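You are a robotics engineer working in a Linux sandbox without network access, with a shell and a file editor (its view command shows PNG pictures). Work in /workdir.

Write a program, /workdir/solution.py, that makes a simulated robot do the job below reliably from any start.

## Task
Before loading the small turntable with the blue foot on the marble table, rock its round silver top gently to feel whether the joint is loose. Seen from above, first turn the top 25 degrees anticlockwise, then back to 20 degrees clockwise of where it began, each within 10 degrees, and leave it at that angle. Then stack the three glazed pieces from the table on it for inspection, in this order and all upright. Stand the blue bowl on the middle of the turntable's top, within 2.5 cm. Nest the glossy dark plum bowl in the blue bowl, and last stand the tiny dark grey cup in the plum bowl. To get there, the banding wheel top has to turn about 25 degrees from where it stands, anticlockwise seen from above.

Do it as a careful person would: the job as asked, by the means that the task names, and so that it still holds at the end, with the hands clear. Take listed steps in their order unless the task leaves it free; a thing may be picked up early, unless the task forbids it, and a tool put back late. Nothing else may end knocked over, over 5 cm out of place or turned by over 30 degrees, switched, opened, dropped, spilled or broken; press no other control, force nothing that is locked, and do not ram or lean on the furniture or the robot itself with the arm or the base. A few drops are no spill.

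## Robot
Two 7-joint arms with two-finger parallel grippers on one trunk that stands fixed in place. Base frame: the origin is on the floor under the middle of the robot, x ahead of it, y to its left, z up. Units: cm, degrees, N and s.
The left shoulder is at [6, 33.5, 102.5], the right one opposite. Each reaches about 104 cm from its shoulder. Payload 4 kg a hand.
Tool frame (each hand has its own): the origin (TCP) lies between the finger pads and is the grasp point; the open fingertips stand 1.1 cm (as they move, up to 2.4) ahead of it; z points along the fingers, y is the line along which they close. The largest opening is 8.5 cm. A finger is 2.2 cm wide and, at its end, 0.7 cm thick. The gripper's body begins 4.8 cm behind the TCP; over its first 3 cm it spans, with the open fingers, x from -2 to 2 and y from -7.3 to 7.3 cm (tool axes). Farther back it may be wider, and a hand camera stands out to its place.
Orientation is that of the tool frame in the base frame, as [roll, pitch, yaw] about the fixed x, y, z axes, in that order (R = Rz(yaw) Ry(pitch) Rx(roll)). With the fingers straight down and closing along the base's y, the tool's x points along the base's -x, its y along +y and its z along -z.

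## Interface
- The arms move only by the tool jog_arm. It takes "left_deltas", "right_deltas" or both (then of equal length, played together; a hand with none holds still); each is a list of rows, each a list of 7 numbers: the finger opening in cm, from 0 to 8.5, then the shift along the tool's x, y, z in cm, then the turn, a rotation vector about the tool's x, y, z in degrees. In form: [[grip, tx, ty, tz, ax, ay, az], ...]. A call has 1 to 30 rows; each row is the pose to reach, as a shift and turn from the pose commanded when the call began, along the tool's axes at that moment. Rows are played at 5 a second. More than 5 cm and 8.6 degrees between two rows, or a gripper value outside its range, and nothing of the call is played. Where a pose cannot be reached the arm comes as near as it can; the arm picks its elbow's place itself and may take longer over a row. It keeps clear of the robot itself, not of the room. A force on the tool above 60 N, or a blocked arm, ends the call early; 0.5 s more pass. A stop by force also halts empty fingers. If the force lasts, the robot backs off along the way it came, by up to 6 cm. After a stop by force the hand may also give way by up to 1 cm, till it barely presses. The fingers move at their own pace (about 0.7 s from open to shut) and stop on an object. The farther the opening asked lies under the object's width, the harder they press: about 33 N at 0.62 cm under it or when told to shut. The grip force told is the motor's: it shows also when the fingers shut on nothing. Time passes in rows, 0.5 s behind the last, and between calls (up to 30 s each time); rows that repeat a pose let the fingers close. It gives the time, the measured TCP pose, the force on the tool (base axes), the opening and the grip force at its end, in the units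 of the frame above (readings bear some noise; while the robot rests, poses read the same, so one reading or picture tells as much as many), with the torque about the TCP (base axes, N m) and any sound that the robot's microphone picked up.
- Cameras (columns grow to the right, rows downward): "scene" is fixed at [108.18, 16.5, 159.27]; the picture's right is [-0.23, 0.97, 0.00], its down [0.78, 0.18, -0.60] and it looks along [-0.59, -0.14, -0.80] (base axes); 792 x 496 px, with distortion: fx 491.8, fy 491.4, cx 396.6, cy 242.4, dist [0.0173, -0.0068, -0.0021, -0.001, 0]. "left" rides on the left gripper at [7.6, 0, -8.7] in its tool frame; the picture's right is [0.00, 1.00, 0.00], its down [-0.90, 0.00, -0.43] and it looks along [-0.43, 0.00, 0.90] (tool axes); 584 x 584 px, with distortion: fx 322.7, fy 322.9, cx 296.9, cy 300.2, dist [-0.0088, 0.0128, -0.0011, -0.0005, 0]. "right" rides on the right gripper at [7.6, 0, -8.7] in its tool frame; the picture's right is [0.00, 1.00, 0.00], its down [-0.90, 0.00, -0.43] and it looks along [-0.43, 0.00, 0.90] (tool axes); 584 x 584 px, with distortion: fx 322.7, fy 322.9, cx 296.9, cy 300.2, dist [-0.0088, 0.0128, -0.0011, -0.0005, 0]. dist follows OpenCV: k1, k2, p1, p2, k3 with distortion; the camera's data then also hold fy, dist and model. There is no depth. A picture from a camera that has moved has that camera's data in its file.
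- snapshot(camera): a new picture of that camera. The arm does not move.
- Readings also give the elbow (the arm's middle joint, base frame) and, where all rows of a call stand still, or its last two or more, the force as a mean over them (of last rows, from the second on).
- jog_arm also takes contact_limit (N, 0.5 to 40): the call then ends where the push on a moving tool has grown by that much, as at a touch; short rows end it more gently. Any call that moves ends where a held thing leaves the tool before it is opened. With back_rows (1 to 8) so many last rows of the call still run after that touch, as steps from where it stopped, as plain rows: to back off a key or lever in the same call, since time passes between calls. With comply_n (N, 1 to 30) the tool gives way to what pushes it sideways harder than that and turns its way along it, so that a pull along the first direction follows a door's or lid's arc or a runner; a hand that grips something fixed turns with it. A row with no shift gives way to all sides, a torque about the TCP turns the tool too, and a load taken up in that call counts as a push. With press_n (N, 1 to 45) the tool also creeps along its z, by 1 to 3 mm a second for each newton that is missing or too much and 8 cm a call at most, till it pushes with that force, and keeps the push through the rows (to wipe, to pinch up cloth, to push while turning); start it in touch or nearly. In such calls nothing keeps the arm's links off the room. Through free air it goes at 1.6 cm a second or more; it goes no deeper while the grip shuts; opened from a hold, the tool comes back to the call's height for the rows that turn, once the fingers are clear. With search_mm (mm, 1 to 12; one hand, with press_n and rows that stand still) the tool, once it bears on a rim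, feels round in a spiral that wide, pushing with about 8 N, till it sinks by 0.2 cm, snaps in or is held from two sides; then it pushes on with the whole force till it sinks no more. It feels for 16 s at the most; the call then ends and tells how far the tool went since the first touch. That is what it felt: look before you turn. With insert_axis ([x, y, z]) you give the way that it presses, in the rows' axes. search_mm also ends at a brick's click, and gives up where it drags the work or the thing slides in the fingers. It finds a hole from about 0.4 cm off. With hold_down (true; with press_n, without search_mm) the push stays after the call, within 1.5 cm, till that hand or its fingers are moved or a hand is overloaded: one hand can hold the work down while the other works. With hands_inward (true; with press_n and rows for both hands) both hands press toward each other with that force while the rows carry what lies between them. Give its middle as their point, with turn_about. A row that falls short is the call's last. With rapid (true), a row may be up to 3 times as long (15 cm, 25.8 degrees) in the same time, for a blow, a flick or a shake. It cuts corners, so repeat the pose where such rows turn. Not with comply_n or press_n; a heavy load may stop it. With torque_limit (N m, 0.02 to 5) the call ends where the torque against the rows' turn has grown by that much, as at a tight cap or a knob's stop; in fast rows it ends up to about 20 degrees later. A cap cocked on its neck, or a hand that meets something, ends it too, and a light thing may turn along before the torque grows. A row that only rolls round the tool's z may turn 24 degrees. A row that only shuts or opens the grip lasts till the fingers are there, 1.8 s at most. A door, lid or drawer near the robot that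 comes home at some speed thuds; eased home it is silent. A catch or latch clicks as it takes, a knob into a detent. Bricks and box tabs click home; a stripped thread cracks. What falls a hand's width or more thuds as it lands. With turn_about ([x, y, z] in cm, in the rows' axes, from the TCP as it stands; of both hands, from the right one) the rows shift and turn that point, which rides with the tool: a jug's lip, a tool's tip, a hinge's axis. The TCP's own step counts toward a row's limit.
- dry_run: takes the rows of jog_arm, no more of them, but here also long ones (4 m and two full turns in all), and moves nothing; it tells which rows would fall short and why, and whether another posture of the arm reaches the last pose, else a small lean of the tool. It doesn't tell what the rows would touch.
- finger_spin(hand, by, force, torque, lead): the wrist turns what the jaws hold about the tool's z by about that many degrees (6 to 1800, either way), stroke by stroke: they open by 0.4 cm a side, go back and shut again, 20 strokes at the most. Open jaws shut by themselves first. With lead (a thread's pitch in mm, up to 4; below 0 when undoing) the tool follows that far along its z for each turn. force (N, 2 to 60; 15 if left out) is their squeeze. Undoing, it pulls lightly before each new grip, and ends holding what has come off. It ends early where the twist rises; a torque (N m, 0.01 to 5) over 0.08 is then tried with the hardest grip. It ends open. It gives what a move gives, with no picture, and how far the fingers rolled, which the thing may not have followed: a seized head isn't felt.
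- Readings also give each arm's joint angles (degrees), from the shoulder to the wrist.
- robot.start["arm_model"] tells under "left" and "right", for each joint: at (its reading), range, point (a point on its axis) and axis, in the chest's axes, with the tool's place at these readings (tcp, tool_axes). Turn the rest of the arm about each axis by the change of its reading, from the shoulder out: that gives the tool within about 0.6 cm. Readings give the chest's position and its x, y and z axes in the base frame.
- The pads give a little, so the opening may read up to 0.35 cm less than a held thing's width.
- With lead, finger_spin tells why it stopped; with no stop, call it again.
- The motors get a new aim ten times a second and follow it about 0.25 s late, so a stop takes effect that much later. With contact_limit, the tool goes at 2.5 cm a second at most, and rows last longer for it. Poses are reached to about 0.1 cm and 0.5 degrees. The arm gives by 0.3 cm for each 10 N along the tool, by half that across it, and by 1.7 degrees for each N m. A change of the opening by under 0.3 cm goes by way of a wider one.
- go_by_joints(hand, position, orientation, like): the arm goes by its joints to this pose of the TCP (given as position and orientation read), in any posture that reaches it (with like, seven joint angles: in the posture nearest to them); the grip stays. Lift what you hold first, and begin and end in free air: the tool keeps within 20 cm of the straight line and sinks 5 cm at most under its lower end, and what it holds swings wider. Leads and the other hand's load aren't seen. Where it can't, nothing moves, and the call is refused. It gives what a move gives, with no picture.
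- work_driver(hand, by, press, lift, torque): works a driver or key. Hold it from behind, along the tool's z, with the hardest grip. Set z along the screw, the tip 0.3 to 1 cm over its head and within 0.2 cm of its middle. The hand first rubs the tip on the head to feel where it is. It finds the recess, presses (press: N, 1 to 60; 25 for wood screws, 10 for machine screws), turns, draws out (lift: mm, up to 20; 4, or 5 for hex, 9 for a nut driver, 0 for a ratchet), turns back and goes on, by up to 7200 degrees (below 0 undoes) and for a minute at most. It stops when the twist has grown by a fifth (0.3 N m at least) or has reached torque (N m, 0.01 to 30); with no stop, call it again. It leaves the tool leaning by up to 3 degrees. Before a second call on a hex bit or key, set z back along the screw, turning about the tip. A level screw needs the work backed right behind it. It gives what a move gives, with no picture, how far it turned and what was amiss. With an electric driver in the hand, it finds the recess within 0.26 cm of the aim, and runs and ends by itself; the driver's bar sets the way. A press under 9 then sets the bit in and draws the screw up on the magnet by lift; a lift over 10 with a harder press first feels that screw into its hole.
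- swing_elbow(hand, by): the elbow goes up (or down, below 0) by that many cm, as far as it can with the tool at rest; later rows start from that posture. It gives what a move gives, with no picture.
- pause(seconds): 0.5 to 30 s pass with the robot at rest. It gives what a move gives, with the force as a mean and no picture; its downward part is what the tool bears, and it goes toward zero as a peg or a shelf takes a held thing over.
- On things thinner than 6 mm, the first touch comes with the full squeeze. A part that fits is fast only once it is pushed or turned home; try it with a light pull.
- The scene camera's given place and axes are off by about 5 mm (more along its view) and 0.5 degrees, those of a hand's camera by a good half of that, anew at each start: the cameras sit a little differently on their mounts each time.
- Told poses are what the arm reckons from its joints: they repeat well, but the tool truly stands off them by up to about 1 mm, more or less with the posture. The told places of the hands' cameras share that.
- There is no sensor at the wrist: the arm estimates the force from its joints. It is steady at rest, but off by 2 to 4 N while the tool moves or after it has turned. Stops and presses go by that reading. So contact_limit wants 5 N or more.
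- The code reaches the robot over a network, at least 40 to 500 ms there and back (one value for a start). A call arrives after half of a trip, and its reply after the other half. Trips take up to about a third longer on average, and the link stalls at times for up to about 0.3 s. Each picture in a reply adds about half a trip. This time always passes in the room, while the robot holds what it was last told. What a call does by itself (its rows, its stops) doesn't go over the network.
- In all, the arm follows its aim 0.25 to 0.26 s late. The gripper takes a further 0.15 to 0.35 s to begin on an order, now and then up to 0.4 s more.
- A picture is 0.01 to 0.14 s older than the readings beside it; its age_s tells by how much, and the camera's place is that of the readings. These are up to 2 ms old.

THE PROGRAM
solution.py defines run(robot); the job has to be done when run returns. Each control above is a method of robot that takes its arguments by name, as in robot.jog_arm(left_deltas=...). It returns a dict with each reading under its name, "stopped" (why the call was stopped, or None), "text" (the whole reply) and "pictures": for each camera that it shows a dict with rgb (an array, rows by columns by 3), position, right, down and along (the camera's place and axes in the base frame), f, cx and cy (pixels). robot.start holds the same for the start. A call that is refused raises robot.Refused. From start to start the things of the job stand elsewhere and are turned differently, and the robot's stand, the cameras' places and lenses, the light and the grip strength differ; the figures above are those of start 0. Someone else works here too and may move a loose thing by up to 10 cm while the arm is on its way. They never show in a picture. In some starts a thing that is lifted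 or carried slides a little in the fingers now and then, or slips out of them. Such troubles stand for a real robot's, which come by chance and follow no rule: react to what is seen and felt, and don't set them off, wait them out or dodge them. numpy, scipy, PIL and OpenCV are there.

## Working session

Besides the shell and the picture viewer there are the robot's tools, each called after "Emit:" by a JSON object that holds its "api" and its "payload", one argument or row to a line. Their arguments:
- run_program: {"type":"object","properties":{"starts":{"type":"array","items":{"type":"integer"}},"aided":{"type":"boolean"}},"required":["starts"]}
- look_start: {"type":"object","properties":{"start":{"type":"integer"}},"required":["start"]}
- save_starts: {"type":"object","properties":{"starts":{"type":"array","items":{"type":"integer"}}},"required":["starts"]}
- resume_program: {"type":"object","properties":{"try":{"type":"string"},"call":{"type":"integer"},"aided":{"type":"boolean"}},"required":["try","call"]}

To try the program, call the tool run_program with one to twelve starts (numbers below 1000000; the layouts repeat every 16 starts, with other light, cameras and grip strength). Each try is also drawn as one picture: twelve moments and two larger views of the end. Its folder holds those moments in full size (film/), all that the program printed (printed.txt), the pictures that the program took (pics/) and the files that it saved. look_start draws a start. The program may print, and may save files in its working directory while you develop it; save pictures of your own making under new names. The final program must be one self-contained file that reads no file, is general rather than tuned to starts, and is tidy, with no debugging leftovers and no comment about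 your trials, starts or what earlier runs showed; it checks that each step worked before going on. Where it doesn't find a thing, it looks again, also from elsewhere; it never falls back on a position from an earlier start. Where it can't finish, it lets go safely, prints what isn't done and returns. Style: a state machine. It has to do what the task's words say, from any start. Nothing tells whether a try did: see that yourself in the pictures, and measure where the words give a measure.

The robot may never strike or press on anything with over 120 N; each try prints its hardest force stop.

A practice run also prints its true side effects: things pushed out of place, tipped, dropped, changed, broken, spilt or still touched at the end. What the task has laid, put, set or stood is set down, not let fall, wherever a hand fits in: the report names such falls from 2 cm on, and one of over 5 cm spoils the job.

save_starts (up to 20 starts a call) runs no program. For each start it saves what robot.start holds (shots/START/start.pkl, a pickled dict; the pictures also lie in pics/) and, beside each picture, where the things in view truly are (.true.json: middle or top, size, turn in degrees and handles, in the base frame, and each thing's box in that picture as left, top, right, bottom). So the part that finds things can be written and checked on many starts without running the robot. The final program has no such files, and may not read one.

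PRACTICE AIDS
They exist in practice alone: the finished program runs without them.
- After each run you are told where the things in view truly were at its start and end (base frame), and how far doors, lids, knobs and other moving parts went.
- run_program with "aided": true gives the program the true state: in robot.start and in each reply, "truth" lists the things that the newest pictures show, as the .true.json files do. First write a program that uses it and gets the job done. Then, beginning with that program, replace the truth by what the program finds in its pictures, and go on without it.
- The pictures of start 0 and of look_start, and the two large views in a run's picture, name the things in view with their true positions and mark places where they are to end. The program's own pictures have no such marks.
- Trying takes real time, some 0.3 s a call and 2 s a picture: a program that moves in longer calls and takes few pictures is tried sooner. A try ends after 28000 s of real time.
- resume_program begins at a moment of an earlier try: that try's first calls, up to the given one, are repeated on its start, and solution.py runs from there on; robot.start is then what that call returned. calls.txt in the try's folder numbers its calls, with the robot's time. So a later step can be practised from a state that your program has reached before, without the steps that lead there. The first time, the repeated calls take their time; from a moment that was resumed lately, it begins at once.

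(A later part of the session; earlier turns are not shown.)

```bash
cd /workdir; wc -l dev/p*.py dev/banked_013.py; cat dev/mk.sh; cat dev/inj.sh; cat dev/e7.py; cat dev/e8.py
```

```text
   514 dev/p1_vision.py
   314 dev/p2_motion.py
   468 dev/p3_job.py
    18 dev/prof.py
  1165 dev/banked_013.py
  2479 total
cd /workdir; cat dev/p1_vision.py dev/p2_motion.py dev/p3_job.py > dev/sol.py
if [ "$1" = final ]; then cp dev/sol.py solution.py; else cat dev/sol.py dev/trace.py $2 > solution.py; fi
python -c "import ast;ast.parse(open('solution.py').read())"
cd /workdir; (echo "_DROP='$1'.split(); _KNOCK='$2'.split(); _SEAT='$3'.split(); _SALT=${4:-0}"; cat dev/e8.py) > dev/e8x.py; bash dev/mk.sh dev dev/e8x.py
def run(robot):
    j = Job(_Spy(robot)); _J[:] = [j, '']
    j.aims = []
    j.stack = {'blue': Pose(np.array([55,6,82.4]), UP), 'plum': Pose(np.array([55,6,83]), UP)}
    rw = j.read_wheel
    def r(v): rw(v); j.angle = -20.
    j.read_wheel = r
    try: j.run()
    except Exception: _log(_tb.format_exc()); raise
    _log('END', {n: (t['centre'], t.get('tilt'), t.get('now')) for n, t in _T.items()})
# injected troubles
def run(robot):
    spy = _Spy(robot); j = Job(spy); _J[:] = [j, '']
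    rng = np.random.default_rng(int(abs(robot.start['left_position'][0] * robot.start['right_position'][1]) * 100) + _SALT)
    drops = {n: ('lift', rng.uniform(.15, .9)) if rng.random() < .7 else ('carry', rng.uniform(.1, .8)) for n in _DROP}
    knock = {n: rng.choice([-1, 1]) * rng.uniform(20, 110) for n in _KNOCK}
    _log('INJECT', drops, knock)
    follow = Arm.follow
    def f(arm, poses, **o):
        d = drops.get(j.piece)
        if d and _J[1] == d[0] and j.held is not None:
            del drops[j.piece]; k = max(1, int(d[1] * len(poses)))
            follow(arm, poses[:k]); g = arm.grip; _log('!! INJECT drop', j.piece, d)
            arm.set_grip(arm.opening + .5); arm.set_grip(g); return 'injected drop'
        return follow(arm, poses, **o)
    Arm.follow = f
    inspect = j.inspect
    def i():
        top = list(j.stack)[-1] if j.stack else None
        if top in knock:
            j.angle = j.aim + knock.pop(top); _log('!! INJECT knock', j.angle); j.turn_wheel()
        return inspect()
    j.inspect = i
    seat, bad = j.read_seat, list(_SEAT)
    def s(v):
        if j.piece in bad: bad.remove(j.piece); return False
        return seat(v)
    j.read_seat = s
    try: j.run()
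    except Exception: _log(_tb.format_exc()); raise
    _log('END', j.undone(), {n: (t['centre'], t.get('tilt'), t.get('now')) for n, t in _T.items()})
```

```bash
cd /workdir; cat dev/p3_job.py
```

```text
# ---------------------------------------------------------------- the job

ROCKING = (25.0, -20.0)  # Anticlockwise from where the top began; it stays at the last.
ANGLE_SLACK, ANGLE_DRIFT, ANGLE_LIMIT = 4.0, 6.0, 10.0
CENTRE_SLACK, CENTRE_LIMIT = 1.3, 2.5
MOST_LEAN = 12.0
HEADROOM = 4.5  # Between a carried piece and the stack.
MOST_VISITS = 10  # To one state, for one step of the job.

# How a hand is held to look at a place.
Stance = namedtuple("Stance", "over_table aside slant")
HIGH, CLOSE, LOW = Stance(34.0, 6.0, 20.0), Stance(22.0, 6.0, 20.0), Stance(18.0, 8.0, 33.0)
EASY_ROLL = 145.0
ROLLS_AROUND = (EASY_ROLL, 80.0, -80.0, -145.0)

DUTY = {
    "blue": "stand the blue bowl on the middle of the turntable",
    "plum": "nest the plum bowl in the blue bowl",
    "cup": "stand the cup in the plum bowl",
}


class State(Enum):
    FIND_WHEEL = auto()
    INSPECT = auto()
    TURN_WHEEL = auto()
    FIND_PIECE = auto()
    STUDY_FALLEN_CUP = auto()
    APPROACH = auto()
    PICK_UP = auto()
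    LIFT = auto()
    CARRY = auto()
    SET_DOWN = auto()
    PUT_BACK = auto()
    RECOVER = auto()
    FINISH = auto()


class Job:
    """The state machine. Each state is the method of its name, which returns the next state."""

    def __init__(self, robot):
        readings = dict(robot.start)
        self.troubles = (Snag, robot.Refused)
        self.arms = [Arm(robot, readings, name) for name in ("left", "right")]
        self.wheel = None  # The middle of its top.
        self.first_smear = None
        self.angle = None
        self.aims = list(ROCKING)  # The angles that the top has yet to reach.
        self.stack = {}  # The poses of the pieces that are in place.
        self.loose = {}  # The poses of the others, as last seen.
        self.scene = self.clutter = None
        self.grasp = None
        self.held = None  # The pose of the piece in the tool frame.
        self.target = None  # The pose in which it is to be set down.
        self.hitch = None

    def run(self):
        state, visits = State.FIND_WHEEL, Counter()
        while state is not State.FINISH and visits[state, self.piece] < MOST_VISITS:
            visits[state, self.piece] += 1
            try:
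                state = getattr(self, state.name.lower())()
            except self.troubles as trouble:
                state, self.hitch = State.RECOVER, str(trouble)
        self.finish()

    # ---- states

    def find_wheel(self):
        """Spot the wheel in the scene and confirm it with a hand camera; else search the table."""
        for arm in self.arms:
            self.park(arm)
        z, loaded = TABLE_Z + WHEEL_HEIGHT, bool(self.stack)
        self.look_at_scene()
        for place in self.on_table(spot_wheel(self.scene, WORK_AREA, z, loaded))[:3] + self.viewpoints():
            self.wheel = find_wheel(self.look_from_above(place), around(place, 30.0), z, loaded)
            if self.wheel is not None:
                return State.INSPECT
        raise Snag("the turntable was not found")

    def inspect(self):
        """See how the top is turned and what stands on it, and decide what comes next."""
        expected, self.stack, self.angle = len(self.stack), {}, None
        for stance, roll in [*product((CLOSE, LOW), [self.roll_to_smear()]), *product([LOW], ROLLS_AROUND)]:
            self.arm.move(self.viewing(self.wheel, stance, roll))
            self.read_wheel(self.arm.look())
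            if self.angle is not None and len(self.stack) >= expected:
                break
        if self.aims:
            if self.angle is None:
                self.hitch = "the turn of the top could not be seen"
                return State.FIND_WHEEL
            if abs(self.angle - self.aim) <= ANGLE_SLACK:
                self.aims.pop(0)
        if list(self.stack) == ["blue"] and span(self.stack["blue"].foot, self.wheel) > CENTRE_SLACK:
            self.loose["blue"] = self.stack.pop("blue")
            return State.APPROACH
        if self.aims or (self.angle is not None and abs(self.angle - self.aim) > ANGLE_DRIFT):
            return State.TURN_WHEEL
        return State.FIND_PIECE if self.piece else State.FINISH

    def turn_wheel(self):
        """Rest the fingertips on the top, or on the middle of its load, and turn it with the wrist."""
        arm = self.arm
        if "cup" in self.stack:
            spot, arm.grip = mouth("cup", self.stack["cup"]), 3.5
        else:
            spot, arm.grip = self.seat(), 2.5 if self.stack else WIDE_OPEN
        by = float(np.clip(wrap(self.angle - self.aim), -70.0, 70.0))
        rotation = facing(bearing(spot - arm.shoulder) - arm.side * 120 + by / 2)
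        touch = Tool(spot + UP * tip_reach(arm.grip), rotation)
        arm.move(shifted(touch, UP * 9.0))
        arm.move(shifted(touch, UP * 1.5), STEADY)
        if not arm.feel(shifted(touch, -UP * 1.2), CREEP, force=5, leeway=2.0):
            raise Snag("the fingers did not meet the turntable")
        angles = [0.0, 0.0, *np.linspace(0.0, by, min(int(abs(by) / 2.5) + 3, 27)), by]
        arm.jog([(0, 0, 0, 0, 0, angle) for angle in angles], press_n=8)
        arm.move(shifted(arm.tool, UP * 0.9), CREEP)
        arm.move(shifted(arm.tool, UP * 8.0), STEADY)
        arm.grip = WIDE_OPEN
        return State.INSPECT

    def find_piece(self):
        """Spot the loose pieces in the scene and confirm the next with a hand camera; else search for it."""
        name = self.piece
        self.look_at_scene()
        spots = {other: self.on_table(spot_piece(self.scene, other, WORK_AREA, TABLE_Z))
                 for other in PIECES if other not in self.stack}
        self.loose.update({other: Pose(places[0], UP) for other, places in spots.items() if places})
        places = spots[name][:3]
        if name == "cup":
            places[1:1] = self.on_table(spot_piece(self.scene, "fallen cup", WORK_AREA, TABLE_Z))[:2]
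        for place in places + self.viewpoints():
            view = self.look_from_above(place)
            poses = {other: find_piece(view, other, around(place, 30.0), TABLE_Z) for other in spots}
            self.loose.update({other: pose for other, pose in poses.items() if pose})
            if poses[name]:
                self.clutter = Clutter([self.scene, view], self.wheel, self.loose.get("cup"))
                return State.STUDY_FALLEN_CUP if fallen(poses[name]) else State.APPROACH
        raise Snag("the next piece was not found on the table")

    def study_fallen_cup(self):
        """Look at the cup from several sides, since one picture may not tell where its mouth is."""
        spot = flat(waist("cup", self.loose["cup"])) + UP * TABLE_Z
        self.take(self.nearer_arm(spot))
        views = []
        for tool in self.clear_views(spot, CLOSE)[:3]:
            self.arm.move(tool)
            views.append(self.arm.look())
        fit = cup_at(views, spot)
        self.loose["cup"] = fit.pose
        return State.APPROACH if fit.support > CUP_MATCH else State.FIND_PIECE

    def approach(self):
        """Bring the open fingers just over the piece, and see that it still stands there."""
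        name, pose = self.piece, self.loose[self.piece]
        self.grasp = choose_grasp(self.arms, name, pose, self.obstacles(), self.clutter, TABLE_Z)
        if self.grasp is None:
            raise Snag("no hand gets at the next piece")
        self.take(self.grasp.arm)
        self.arm.grip = self.grasp.jaws.ready
        self.arm.move_near(backed(self.grasp.tool, 15.5 / -self.grasp.tool.rotation[2, 2]))
        self.arm.move(backed(self.grasp.tool, 5.0), STEADY)
        return State.PICK_UP if self.follow_piece() else self.back_off(State.FIND_PIECE)

    def pick_up(self):
        """Lower the fingers round the piece, look once more, grip it and lift it."""
        arm, name = self.arm, self.piece
        arm.feel(self.grasp.tool, SLOW, force=8, leeway=0.4)
        if not self.follow_piece():
            return self.back_off(State.FIND_PIECE)
        arm.set_grip(self.grasp.jaws.squeeze)
        self.held = pose_in_tool(self.loose[name], arm.tool)
        self.check_grip()
        arm.move_near(shifted(arm.tool, UP * 2.0), SLOW)
        return State.LIFT

    def lift(self):
        """Raise the piece till it is seen to hang higher than the stack, however it sits in the fingers."""
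        arm = self.arm
        for _ in range(4):
            self.read_hold(arm.look())
            rise = self.rise_needed(arm.tool)
            if rise < 1.0:
                return State.CARRY
            arm.move_near(shifted(arm.tool, UP * rise), STEADY)
        raise Snag("the piece does not rise with the hand")

    def carry(self):
        """Carry the piece over its seat, or to a roomy place where the grasp does not suit the stack."""
        arm = self.arm
        goal = easiest_hold(arm, self.held, self.seat(), [UP]) if self.grasp.use is Use.STACK else self.aside()
        self.target = pose_in_base(self.held, goal)
        arm.move_near(shifted(goal, UP * self.rise_needed(goal)), STEADY)
        return State.SET_DOWN

    def set_down(self):
        """Level the piece, centre it over its place, lower it and let go."""
        arm, name, stacking = self.arm, self.piece, self.grasp.use is Use.STACK
        view = arm.look()
        self.read_hold(view)
        if stacking:
            if not self.read_seat(view):
                self.hitch = "the place for the next piece was not where it had been"
                return State.PUT_BACK
            self.target = Pose(self.seat(), UP)
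        arm.move(self.over_target(1.5 if name == "blue" else 3.0), 2 * SLOW)
        self.read_hold(arm.look())
        if name == "cup":
            arm.feel(self.over_target(-0.6), CREEP, force=5, leeway=1.6)
        elif name == "plum" and stacking:
            arm.feel(self.nesting(), 2 * CREEP, force=8, leeway=0.4)
        else:
            arm.feel(self.over_target(0.1), 2 * CREEP, force=8, leeway=0.7)
        self.let_go()
        if stacking:
            self.stack[name] = self.target
        return self.back_off(State.INSPECT if stacking else State.FIND_PIECE)

    def put_back(self):
        """Set the held piece down where it was taken from."""
        arm, origin = self.arm, self.grasp.tool
        arm.move_near(shifted(arm.tool, UP * max(self.rise_needed(arm.tool), 0.0)), STEADY)
        arm.move_near(shifted(origin, UP * self.rise_needed(origin)), STEADY)
        arm.move_near(shifted(origin, UP * 6.0), STEADY)
        arm.feel(origin, SLOW, force=6, leeway=5.0)
        self.let_go()
        return self.back_off(State.FIND_WHEEL)

    def recover(self):
        """After a snag, go on with a piece that is still held; else get clear and take stock."""
        if self.holding():
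            return State.LIFT
        if self.held:
            self.let_go()
        return self.back_off(State.FIND_WHEEL if self.wheel is None else State.INSPECT)

    def finish(self):
        """Put back what is still held, take the hands clear, and tell how the job stands."""
        try:
            if self.holding():
                self.put_back()
            self.back_off(State.FINISH)
            for arm in self.arms:
                self.park(arm)
        except self.troubles as trouble:
            print(f"Not done: take the hands clear ({trouble}).")
        undone = self.undone()
        for duty in undone:
            print(f"Not done: {duty}.")
        if not undone:
            print(f"Done: the top was rocked and stands at {self.angle:+.0f} degrees, with the pieces stacked on it.")
        elif self.hitch:
            print(f"The last trouble was that {self.hitch}.")

    # ---- what is known

    @property
    def piece(self):
        """The next piece to go on the stack, if any."""
        return next((name for name in PIECES if name not in self.stack), None)

    @property
    def aim(self):
        return self.aims[0] if self.aims else ROCKING[-1]

    def seat(self):
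        """Where the next piece's foot belongs."""
        return floor(list(self.stack.values())[-1]) if self.stack else self.wheel

    def summit(self):
        """The height of the wheel with its load."""
        return max([self.wheel[2]] + [placed(shell(name, 12), pose)[:, 2].max() for name, pose in self.stack.items()])

    def rise_needed(self, tool):
        """How much higher than in that pose the tool must be to carry its piece over the stack."""
        body = placed(shell(self.piece, 24), pose_in_base(self.held, tool))
        return self.summit() + HEADROOM - body[:, 2].min()

    def obstacles(self):
        """The wheel and the pieces, all but the next one."""
        pieces = [Cylinder(waist(name, pose) + UP * height(name) / 2, radius(name) + 0.2)
                  for name, pose in {**self.loose, **self.stack}.items() if name != self.piece]
        return pieces if self.wheel is None else pieces + [Cylinder(self.wheel, WHEEL_RADIUS)]

    def nearer_arm(self, place):
        return min(self.arms, key=lambda arm: span(place, arm.shoulder))

    def holding(self):
        return self.held is not None and self.arm.opening > self.grasp.jaws.squeeze + 0.12

    def undone(self):
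        duties = [f"turn the top to {aim:+.0f} degrees" for aim in self.aims]
        if not self.aims and self.angle is None:
            duties.append("confirm that the top has kept its angle")
        elif not self.aims and abs(self.angle - ROCKING[-1]) > ANGLE_LIMIT:
            duties.append(f"leave the top at {ROCKING[-1]:+.0f} degrees")
        if "blue" in self.stack and span(self.stack["blue"].foot, self.wheel) > CENTRE_LIMIT:
            duties.append(DUTY["blue"])
        return duties + [DUTY[name] for name in PIECES
                         if name not in self.stack or lean(self.stack[name].axis) > MOST_LEAN]

    # ---- looking

    def look_at_scene(self):
        self.scene = View(self.arm.call("snapshot", camera="scene")["pictures"]["scene"])
        for arm in self.arms:
            arm.hide_in(self.scene)

    def on_table(self, places):
        table = cv2.dilate(self.scene.tabletop(), np.ones((9, 9), np.uint8))
        return [place for place in places if self.scene.at(table, flat(place) + UP * TABLE_Z)[0] > 0.5]

    def viewpoints(self):
        """Places whose views together cover the work area, the nearest first."""
        places = grid((55.0, 80.0), (-25.0, 25.0), 25.0, TABLE_Z)
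        return sorted(places, key=lambda place: span(place, self.arm.tool.position))

    def roll_to_smear(self):
        """The wrist's roll that brings the camera nearest to the side on which the smear shows."""
        if self.first_smear is None or self.aims:
            return EASY_ROLL
        roll = self.arm.side * (bearing(self.wheel - self.arm.shoulder) - smear_lobe(self.first_smear) - self.aim)
        return float(np.clip(roll % 360.0, 90.0, 160.0))

    def viewing(self, place, stance, roll=EASY_ROLL):
        """A tool pose whose camera sees the place aslant, ahead of the fingers."""
        side = bearing(place - self.arm.shoulder) - self.arm.side * roll
        position = flat(place) + stance.aside * heading(side) + UP * (TABLE_Z + stance.over_table)
        return self.arm.within_reach(Tool(position, facing(side, tipped(side + 180.0, stance.slant))))

    def clear_views(self, place, stance):
        """Tool poses that see the place from all round; those that the stack hinders come last."""
        def sight(tool):
            return min(clearance(np.linspace(place, to_base(HAND_CAMERA, tool), 20)[2:], self.obstacles()), 3.0)

        return sorted((self.viewing(place, stance, roll) for roll in ROLLS_AROUND), key=lambda tool: -sight(tool))

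    def look_from_above(self, place):
        self.take(self.nearer_arm(place))
        self.arm.move(self.clear_views(place, HIGH)[0])
        return self.arm.look()

    def read_wheel(self, view):
        """Note what the picture shows of the top's middle, its angle and its load."""
        stack = find_stack(view, self.wheel)
        if len(stack) > len(self.stack):
            self.stack = stack
        for name, pose in self.stack.items():
            view.hide(placed(shell(name, 36), pose), margin=3)
        middle = fit_rings(view, self.wheel, 1.5)
        if middle is not None and self.angle is None:
            self.wheel = middle
            smear = read_smear(view, middle)
            self.first_smear = self.first_smear or smear
            self.angle = smear_turn(self.first_smear, smear)

    def read_seat(self, view):
        """Find what the held piece is to stand on, in a picture that shows both; tells whether it is there."""
        view.hide(placed(shell(self.piece, 36), pose_in_base(self.held, self.arm.tool)), margin=4)
        if self.stack:
            name, pose = list(self.stack.items())[-1]
            fit = fit_piece(view, name, pose)
            found = fit.support > 0.6 and fit.seen > 0.15
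            self.stack[name] = fit.pose if found else pose
        else:
            middle = fit_rings(view, self.wheel, 1.5)
            found = middle is not None
            self.wheel = middle if found else self.wheel
        return found

    def read_hold(self, view):
        """Note how the piece now sits in the fingers."""
        self.check_grip()
        name, tool = self.piece, self.arm.tool
        prior = CUP_IN_HAND if name == "cup" else BOWL_IN_HAND
        fit = fit_piece(view, name, pose_in_base(self.held, tool), prior, backed(tool, -1.5).position, tool.rotation)
        if fit.support > 0.5 and fit.seen > 0.15 and not fallen(self.loose[name]):
            self.held = pose_in_tool(fit.pose, tool)

    def follow_piece(self):
        """Look at the piece again; tells whether it stands about where the grasp expects it."""
        name, before = self.piece, self.loose[self.piece]
        view = self.arm.look()
        fit = match_cup(view, before) if fallen(before) else fit_piece(view, name, before)
        if fit.support < (0.7 if fallen(before) else 0.35) or span(fit.pose.foot, before.foot) > 0.8:
            return False
        self.loose[name] = fit.pose
        self.grasp = self.grasp._replace(tool=shifted(self.grasp.tool, fit.pose.foot - before.foot))
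        return True

    # ---- small moves

    def check_grip(self):
        if not self.holding():
            raise Snag("the piece is not in the fingers")

    def let_go(self):
        self.held = None
        self.arm.set_grip(self.grasp.jaws.release)

    def placing(self, foot, axis):
        """The tool pose nearest the present one that has the held piece along that axis with its foot there."""
        rotation = self.arm.tool.rotation
        rotation = turn(swing(rotation @ self.held.axis, axis)) @ rotation
        return Tool(foot - rotation @ self.held.foot, rotation)

    def over_target(self, gap):
        return self.placing(self.target.foot + UP * gap, self.target.axis)

    def aside(self):
        """The tool pose in which to stand the piece at a roomy place, or lay it there with its mouth in reach."""
        def crowding(points):
            return 20 * ramp(clearance(points, self.obstacles()), 2.5, 0.0) + 500 * self.clutter.risk(points)

        arm = self.arm
        near = flat(arm.tool.position) + UP * TABLE_Z
        place = spare_place(self.scene, self.piece, near, arm, self.obstacles())
        if place is None:
            raise Snag("there is no room to take a better hold of the piece")
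        if self.grasp.use is Use.STAND_ASIDE:
            return easiest_hold(arm, self.held, place, [UP], crowding)
        axes = [lying(bearing(arm.shoulder - place) - arm.side * outward) for outward in (30, 60, 90)]
        return easiest_hold(arm, self.held, resting("cup", place, axes[1]).foot, axes, crowding)

    def nesting(self):
        """The tool pose in which to let go of the plum bowl.

        No finger fits between the bowls, so the outer one stays just over the blue rim while the far side
        dips. The foot swings toward the hand as the bowl settles, so it starts a little beyond the middle.
        """
        inward = unit(flat(self.target.foot - self.arm.tool.position))
        for dip in np.radians(range(5)):
            goal = self.placing(self.target.foot + 0.2 * inward, unit(UP + dip * inward))
            drop = self.summit() + 0.12 - to_base(hand_points(self.grasp.jaws.release), goal)[:, 2].min()
            if drop <= 1.5:
                break
        return shifted(goal, UP * max(drop, 0.2))

    def back_off(self, then):
        """Draw the empty hand out along its fingers till it is over everything of the job."""
        arm = self.arm
        rise = TABLE_Z + 21.0 - arm.tool.position[2]
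        if rise > 0.0:
            arm.move(backed(arm.tool, 3.0), SLOW)
            arm.move_near(backed(arm.tool, max(rise / -arm.tool.rotation[2, 2] - 3.0, 0.0)))
        arm.grip = WIDE_OPEN
        return then

    def take(self, arm):
        """Work on with this arm, with the other out of its way."""
        if arm is not self.arm:
            self.park(self.arm)
        self.arm = arm

    def park(self, arm):
        arm.grip = WIDE_OPEN
        rest = Tool(np.array([40.0, 36.0 * arm.side, TABLE_Z + 34.0]), facing(-135.0 * arm.side))
        if span(arm.tool.position, rest.position) > 0.5:
            arm.move(rest)


def run(robot):
    Job(robot).run()
```

```bash
cd /workdir; cat dev/p2_motion.py
```

```text
# ---------------------------------------------------------------- moving

Tool = namedtuple("Tool", "position rotation")

SHOULDER = np.array([6.0, 33.5, 102.5])
HAND_CAMERA = np.array([7.6, 0.0, -8.7])
WRIST_TO_TCP = 30.95
STRETCH = (28.0, 71.3)  # Least and most distance from shoulder to wrist.
WIDE_OPEN = 8.5

# Steps per row.
BRISK, STEADY, SLOW, CREEP = 3.0, 1.8, 0.5, 0.15


class Snag(Exception):
    """A step did not go as it should."""


def facing(camera_bearing, pointing=-UP):
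    """The tool's rotation with its camera on that side, then tipped to point that way."""
    across = heading(camera_bearing)
    return turn(swing(-UP, pointing)) @ np.c_[across, np.cross(-UP, across), -UP]


def attitude(rotation):
    """The reverse of facing: the camera's bearing, and the tip as a rotation vector."""
    tip = swing(-UP, rotation[:, 2])
    return bearing(turn(-tip) @ rotation[:, 0]), tip


def shifted(tool, shift):
    return Tool(tool.position + shift, tool.rotation)


def backed(tool, distance):
    return shifted(tool, -distance * tool.rotation[:, 2])


def to_base(points, tool):
    return points @ tool.rotation.T + tool.position


def pose_in_tool(pose, tool):
    return Pose((pose.foot - tool.position) @ tool.rotation, pose.axis @ tool.rotation)


def pose_in_base(pose, tool):
    return Pose(to_base(pose.foot, tool), tool.rotation @ pose.axis)


class Arm:
    """One arm with its gripper and camera. Both arms share the newest readings."""

    def __init__(self, robot, readings, name):
        self.robot, self.readings, self.name = robot, readings, name
        self.side = 1 if name == "left" else -1
        self.shoulder = SHOULDER * [1, self.side, 1]
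        self.grip = WIDE_OPEN
        self.camera_offset, self.offset_support = np.zeros(3), 0.8

    def call(self, control, **arguments):
        reply = getattr(self.robot, control)(**arguments)
        self.readings.update(reply)
        return reply

    def reading(self, key):
        return np.asarray(self.readings[f"{self.name}_{key}"], float)

    @property
    def tool(self):
        rotation = Rotation.from_euler("xyz", self.reading("orientation"), degrees=True)
        return Tool(self.reading("position"), rotation.as_matrix())

    @property
    def opening(self):
        return float(np.clip(self.reading("opening"), 0.0, WIDE_OPEN))

    def to_wrist(self, tool):
        return backed(tool, WRIST_TO_TCP).position - self.shoulder

    def roll(self, tool):
        """About the angle of the last joint in that pose."""
        return self.side * wrap(bearing(self.to_wrist(tool)) - attitude(tool.rotation)[0])

    def strain(self, tool):
        """How awkward a pose is for the arm; infinite where it is out of reach."""
        stretch, roll = np.linalg.norm(self.to_wrist(tool)), self.roll(tool)
        if not STRETCH[0] <= stretch <= STRETCH[1] or abs(roll) > 155:
            return np.inf
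        return 3 * ramp(stretch, 40.0, STRETCH[0]) + 0.5 * ramp(stretch, 68.0, STRETCH[1]) + abs(roll - 110) / 90

    def within_reach(self, tool):
        """The pose, drawn level toward the shoulder as far as the arm's length demands."""
        wrist = self.to_wrist(tool)
        excess = np.linalg.norm(flat(wrist)) - np.sqrt(STRETCH[1] ** 2 - wrist[2] ** 2)
        return shifted(tool, -max(excess, 0.0) * unit(flat(wrist)))

    def jog(self, rows, **options):
        """Play rows of a shift and a turn; tells why the call was stopped, if it was."""
        deltas = [[float(value) for value in (self.grip, *row)] for row in rows]
        return self.call("jog_arm", **{f"{self.name}_deltas": deltas}, **options)["stopped"]

    def path(self, goal, step):
        """Poses along a straight, eased line to the goal, turning the way that the last joint allows."""
        start = self.tool
        (first, first_tip), (last, last_tip) = attitude(start.rotation), attitude(goal.rotation)
        roll = wrap(self.roll(goal) - self.roll(start))
        if abs(roll) > 30.0:
            roll = self.roll(goal) - self.reading("joint angles")[6]
        about = wrap(bearing(self.to_wrist(goal)) - bearing(self.to_wrist(start))) - self.side * roll
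        spin = about + wrap(last - first - about)
        degrees = abs(spin) + np.linalg.norm(last_tip - first_tip)
        rows = max(np.linalg.norm(goal.position - start.position) / step, degrees / min(8.0, 2.0 + 2.5 * step))
        shares = np.linspace(0.0, 1.0, int(1.4 * rows) + 2)[1:]
        shares -= 0.4 * np.sin(2 * np.pi * shares) / (2 * np.pi)
        return [Tool(start.position + share * (goal.position - start.position),
                     turn(first_tip + share * (last_tip - first_tip)) @ facing(first + share * spin))
                for share in shares]

    def follow(self, poses, **options):
        """Go through these poses; tells why the arm was stopped, if it was."""
        while poses:
            origin, leg, poses = self.tool, poses[:22], poses[22:]
            stopped = self.jog([(*(position - origin.position) @ origin.rotation,
                                 *Rotation.from_matrix(origin.rotation.T @ rotation).as_rotvec(degrees=True))
                                for position, rotation in leg], **options)
            if stopped:
                return stopped
        return None

    def travel(self, poses):
        stopped = self.follow(poses)
        if stopped or np.linalg.norm(self.tool.position - poses[-1].position) > 1.0:
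            raise Snag(f"the {self.name} arm did not get where it should: {stopped or 'it fell short'}")

    def move(self, goal, step=BRISK):
        """Go straight to the goal through free air."""
        self.travel(self.path(goal, step))

    def move_near(self, goal, step=BRISK):
        """Like move, but bend the way toward the shoulder wherever it is out of reach."""
        self.travel([self.within_reach(pose) for pose in self.path(goal, step)])

    def feel(self, goal, step, force, leeway):
        """Go toward the goal; tells whether the tool met something, as it may within the last leeway cm.

        The force reading can jump in free air, so an earlier stop counts only if it comes again and again.
        """
        for _ in range(3):
            stopped = self.follow(self.path(goal, step), contact_limit=force)
            if np.linalg.norm(self.tool.position - goal.position) <= leeway:
                return bool(stopped)
        raise Snag(f"the {self.name} hand met something sooner than it should")

        self.grip = opening
        self.jog([np.zeros(6)] * 3)

    def look(self):
        picture = self.call("snapshot", camera=self.name)["pictures"][self.name]
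        if self.opening > 8.0:
            offset, support = camera_offset(View(picture), *self.tool, self.opening)
            if support > self.offset_support:
                self.camera_offset, self.offset_support = offset, support
        view = View(picture, self.tool.rotation @ self.camera_offset)
        for part in hand_parts(self.opening)[0]:
            view.hide(to_base(part, self.tool))
        return view

    def hide_in(self, view):
        """Mask this arm in the picture of another camera."""
        for part in sum(hand_parts(self.opening), []):
            view.hide(to_base(part, self.tool), margin=4)
        joints = [self.shoulder, self.reading("elbow"), backed(self.tool, WRIST_TO_TCP).position]
        cube = np.array(list(product((-5.0, 5.0), repeat=3)))
        for near, far in zip(joints, joints[1:]):
            view.hide(np.vstack([near + cube, far + cube]))


# ---------------------------------------------------------------- choosing a grasp

Jaws = namedtuple("Jaws", "ready squeeze release")  # Openings.
Grasp = namedtuple("Grasp", "arm tool jaws use")
Cylinder = namedtuple("Cylinder", "top radius")

ACROSS_THE_CUP = Jaws(7.0, 3.8, 5.8)

# For a pinch at the rim: the wall's radius, its flare, how deep the fingertips go, and the openings.
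PINCH = {
    "blue": (6.9, 16.0, 2.3, Jaws(4.0, 0.0, 4.0)),
    "plum": (6.2, 13.0, 1.25, Jaws(4.0, 0.0, 3.0)),
    "cup": (2.05, 0.0, 2.0, Jaws(2.2, 0.0, 2.2)),
}

# With more slant than this the hand would meet the stack, or the table, when it sets the piece on it.
STACK_SLANT = {"blue": 45, "plum": 0, "cup": 20}
TABLE_SLANT = 55


class Use(Enum):
    """What can be done with a piece in some grasp, and its cost. All but the first need another grasp after."""

    STACK = 0.0
    STAND_ASIDE = 8.0
    LAY_ASIDE = 16.0


def fallen_holds(pose):
    """Ways to hold the fallen cup across its body, told as by standing_holds."""
    towards = np.arange(0.0, 360.0, 15.0) if lean(pose.axis) > 135.0 else [bearing(pose.axis)]
    for toward, side, tip in product(towards, (0, 180), range(-50, 51, 10)):
        tool = Tool(pose.foot + 2.6 * pose.axis, facing(toward + side, tipped(toward + 180.0, tip)))
        yield backed(tool, 1.1), ACROSS_THE_CUP, lean(pose.axis) - tip, abs(tip) / 12 + (tip / 60) ** 2


def standing_holds(name, pose):
    """Ways to hold a piece: the tool's pose, the openings, the slant about the closing line, and a cost."""
    frame = turn(swing(UP, pose.axis))
    slants = (0, 10, -10, 20, -20, 30, -30, 45, -45)
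    wall, flare, depth, jaws = PINCH[name]
    for inward in bearing(pose.axis) + np.arange(0.0, 360.0, 15.0):
        rim = placed(UP * height(name) - wall * heading(inward), pose)
        cost = 5.0 if name == "cup" else abs(wrap(inward)) / 60
        for side, (slant, extra) in product((90, -90), [(0, 5), (0, 10), *((slant, 0) for slant in slants)]):
            rotation = frame @ facing(inward + side, tipped(inward, flare + extra)) @ turn([0, slant, 0])
            yield backed(Tool(rim, rotation), tip_reach(WALL) - depth), jaws, slant, cost + extra / 5
        for slant in slants if name == "cup" else ():
            rotation = frame @ facing(inward) @ turn([0, slant, 0])
            yield backed(Tool(pose.foot + 2.8 * pose.axis, rotation), 0.9), ACROSS_THE_CUP, slant, 0.0


@lru_cache
def hand_points(opening):
    """Points that fill the hand, in the tool frame."""
    shares = np.linspace(0.0, 1.0, 4)
    weights = np.array([np.einsum("i,j,k->ijk", *([1 - s, s] for s in triple)).ravel()
                        for triple in product(shares, repeat=3)])
    return np.vstack([weights @ part for part in sum(hand_parts(opening), [])])


def clearance(points, cylinders):
    """The least distance from the points to any of these upright cylinders."""
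    gaps = [np.hypot(np.maximum(np.linalg.norm(points[:, :2] - top[:2], axis=1) - size, 0.0),
                     np.maximum(points[:, 2] - top[2], 0.0)).min() for top, size in cylinders]
    return min(gaps, default=np.inf)


class Clutter:
    """The other things on the table. A point may lie in one where every picture shows one behind it."""

    def __init__(self, views, wheel, cup):
        self.maps = []
        for view in views:
            view.hide(wheel + circle(WHEEL_RADIUS + 1.0, 24))
            table = cv2.erode(view.tabletop() * view.visible, np.ones((7, 7), np.uint8))
            known = np.maximum.reduce([view.likeness(stuff) for stuff in ("pale", "blue", "plum", "clay")])
            marks = table * (known < 0.5)
            if cup is not None:
                body = placed(shell("cup", 12) * 1.5 - UP, cup)
                cv2.fillConvexPoly(marks, cv2.convexHull(view.project(body).astype(np.int32)), 0.0)
            marks = cv2.dilate(cv2.erode(marks, np.ones((3, 3), np.uint8)), np.ones((19, 19), np.uint8))
            self.maps.append((view, cv2.blur(marks, (11, 11))))

    def risk(self, points):
        """The share of the points that may lie in or next to a thing."""
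        return np.prod([view.at(marks, points) for view, marks in self.maps], axis=0).mean()


def choose_grasp(arms, name, pose, cylinders, clutter, table_z):
    """The least awkward grasp that an arm reaches with room to spare, or None."""
    options = []
    holds = fallen_holds(pose) if fallen(pose) else standing_holds(name, pose)
    for (tool, jaws, slant, cost), arm in product(holds, arms):
        use = (Use.STACK if abs(slant) <= STACK_SLANT[name]
               else Use.STAND_ASIDE if abs(slant) <= TABLE_SLANT else Use.LAY_ASIDE)
        cost += use.value + abs(slant) / 12 + arm.strain(tool) + abs(pose.foot[1] - arm.shoulder[1]) / 10
        if abs(slant) <= LYING_LEAN + TABLE_SLANT:
            options.append((cost, Grasp(arm, tool, jaws, use)))
    best, least = None, np.inf
    for cost, grasp in sorted(options, key=lambda option: option[0]):
        if cost >= least:
            break
        hand = hand_points(grasp.jaws.ready)
        swept = np.vstack([to_base(hand, backed(grasp.tool, distance)) for distance in (0.0, 2.5, 5.0)])
        room = clearance(swept, cylinders)
        if room > 0.6 and swept[:, 2].min() > table_z + 0.5:
            cost += 3 * ramp(room, 2.5, 0.6) + min(500 * clutter.risk(swept), 6.0)
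            if cost < least:
                best, least = grasp, cost
    return best


def easiest_hold(arm, held, foot, axes, crowding=lambda points: 0.0):
    """The easiest tool pose that has the held piece with its foot at that place, along one of these axes."""
    def cost(tool):
        return (arm.strain(tool) + abs(arm.roll(tool) - arm.roll(arm.tool)) / 120 + lean(-tool.rotation[:, 2])
                + crowding(to_base(hand_points(WIDE_OPEN), tool)))

    now = arm.tool.rotation
    rotations = [turn(axis * degrees) @ turn(swing(now @ held.axis, axis)) @ now
                 for axis, degrees in product(axes, range(0, 360, 10))]
    return min((Tool(foot - rotation @ held.foot, rotation) for rotation in rotations), key=cost)


def spare_place(view, name, near, arm, cylinders):
    """A roomy, bare place on the table close to a given one and in easy reach, or None."""
    places = grid(*WORK_AREA, 2.0, near[2])
    pattern = np.vstack([circle(r, 16) for r in np.linspace(1.0, radius(name) + 4.0, 4)])
    bare = mean_at(view, view.likeness("pale") * view.tabletop(), places, pattern) > 0.98
    roomy = [place for place in places[bare] if 45.0 < span(place, arm.shoulder) < 68.0
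             and clearance(place[None], cylinders) > radius(name) + 8.0]
    return min(roomy, key=lambda place: span(place, near) + span(place, arm.shoulder), default=None)
```

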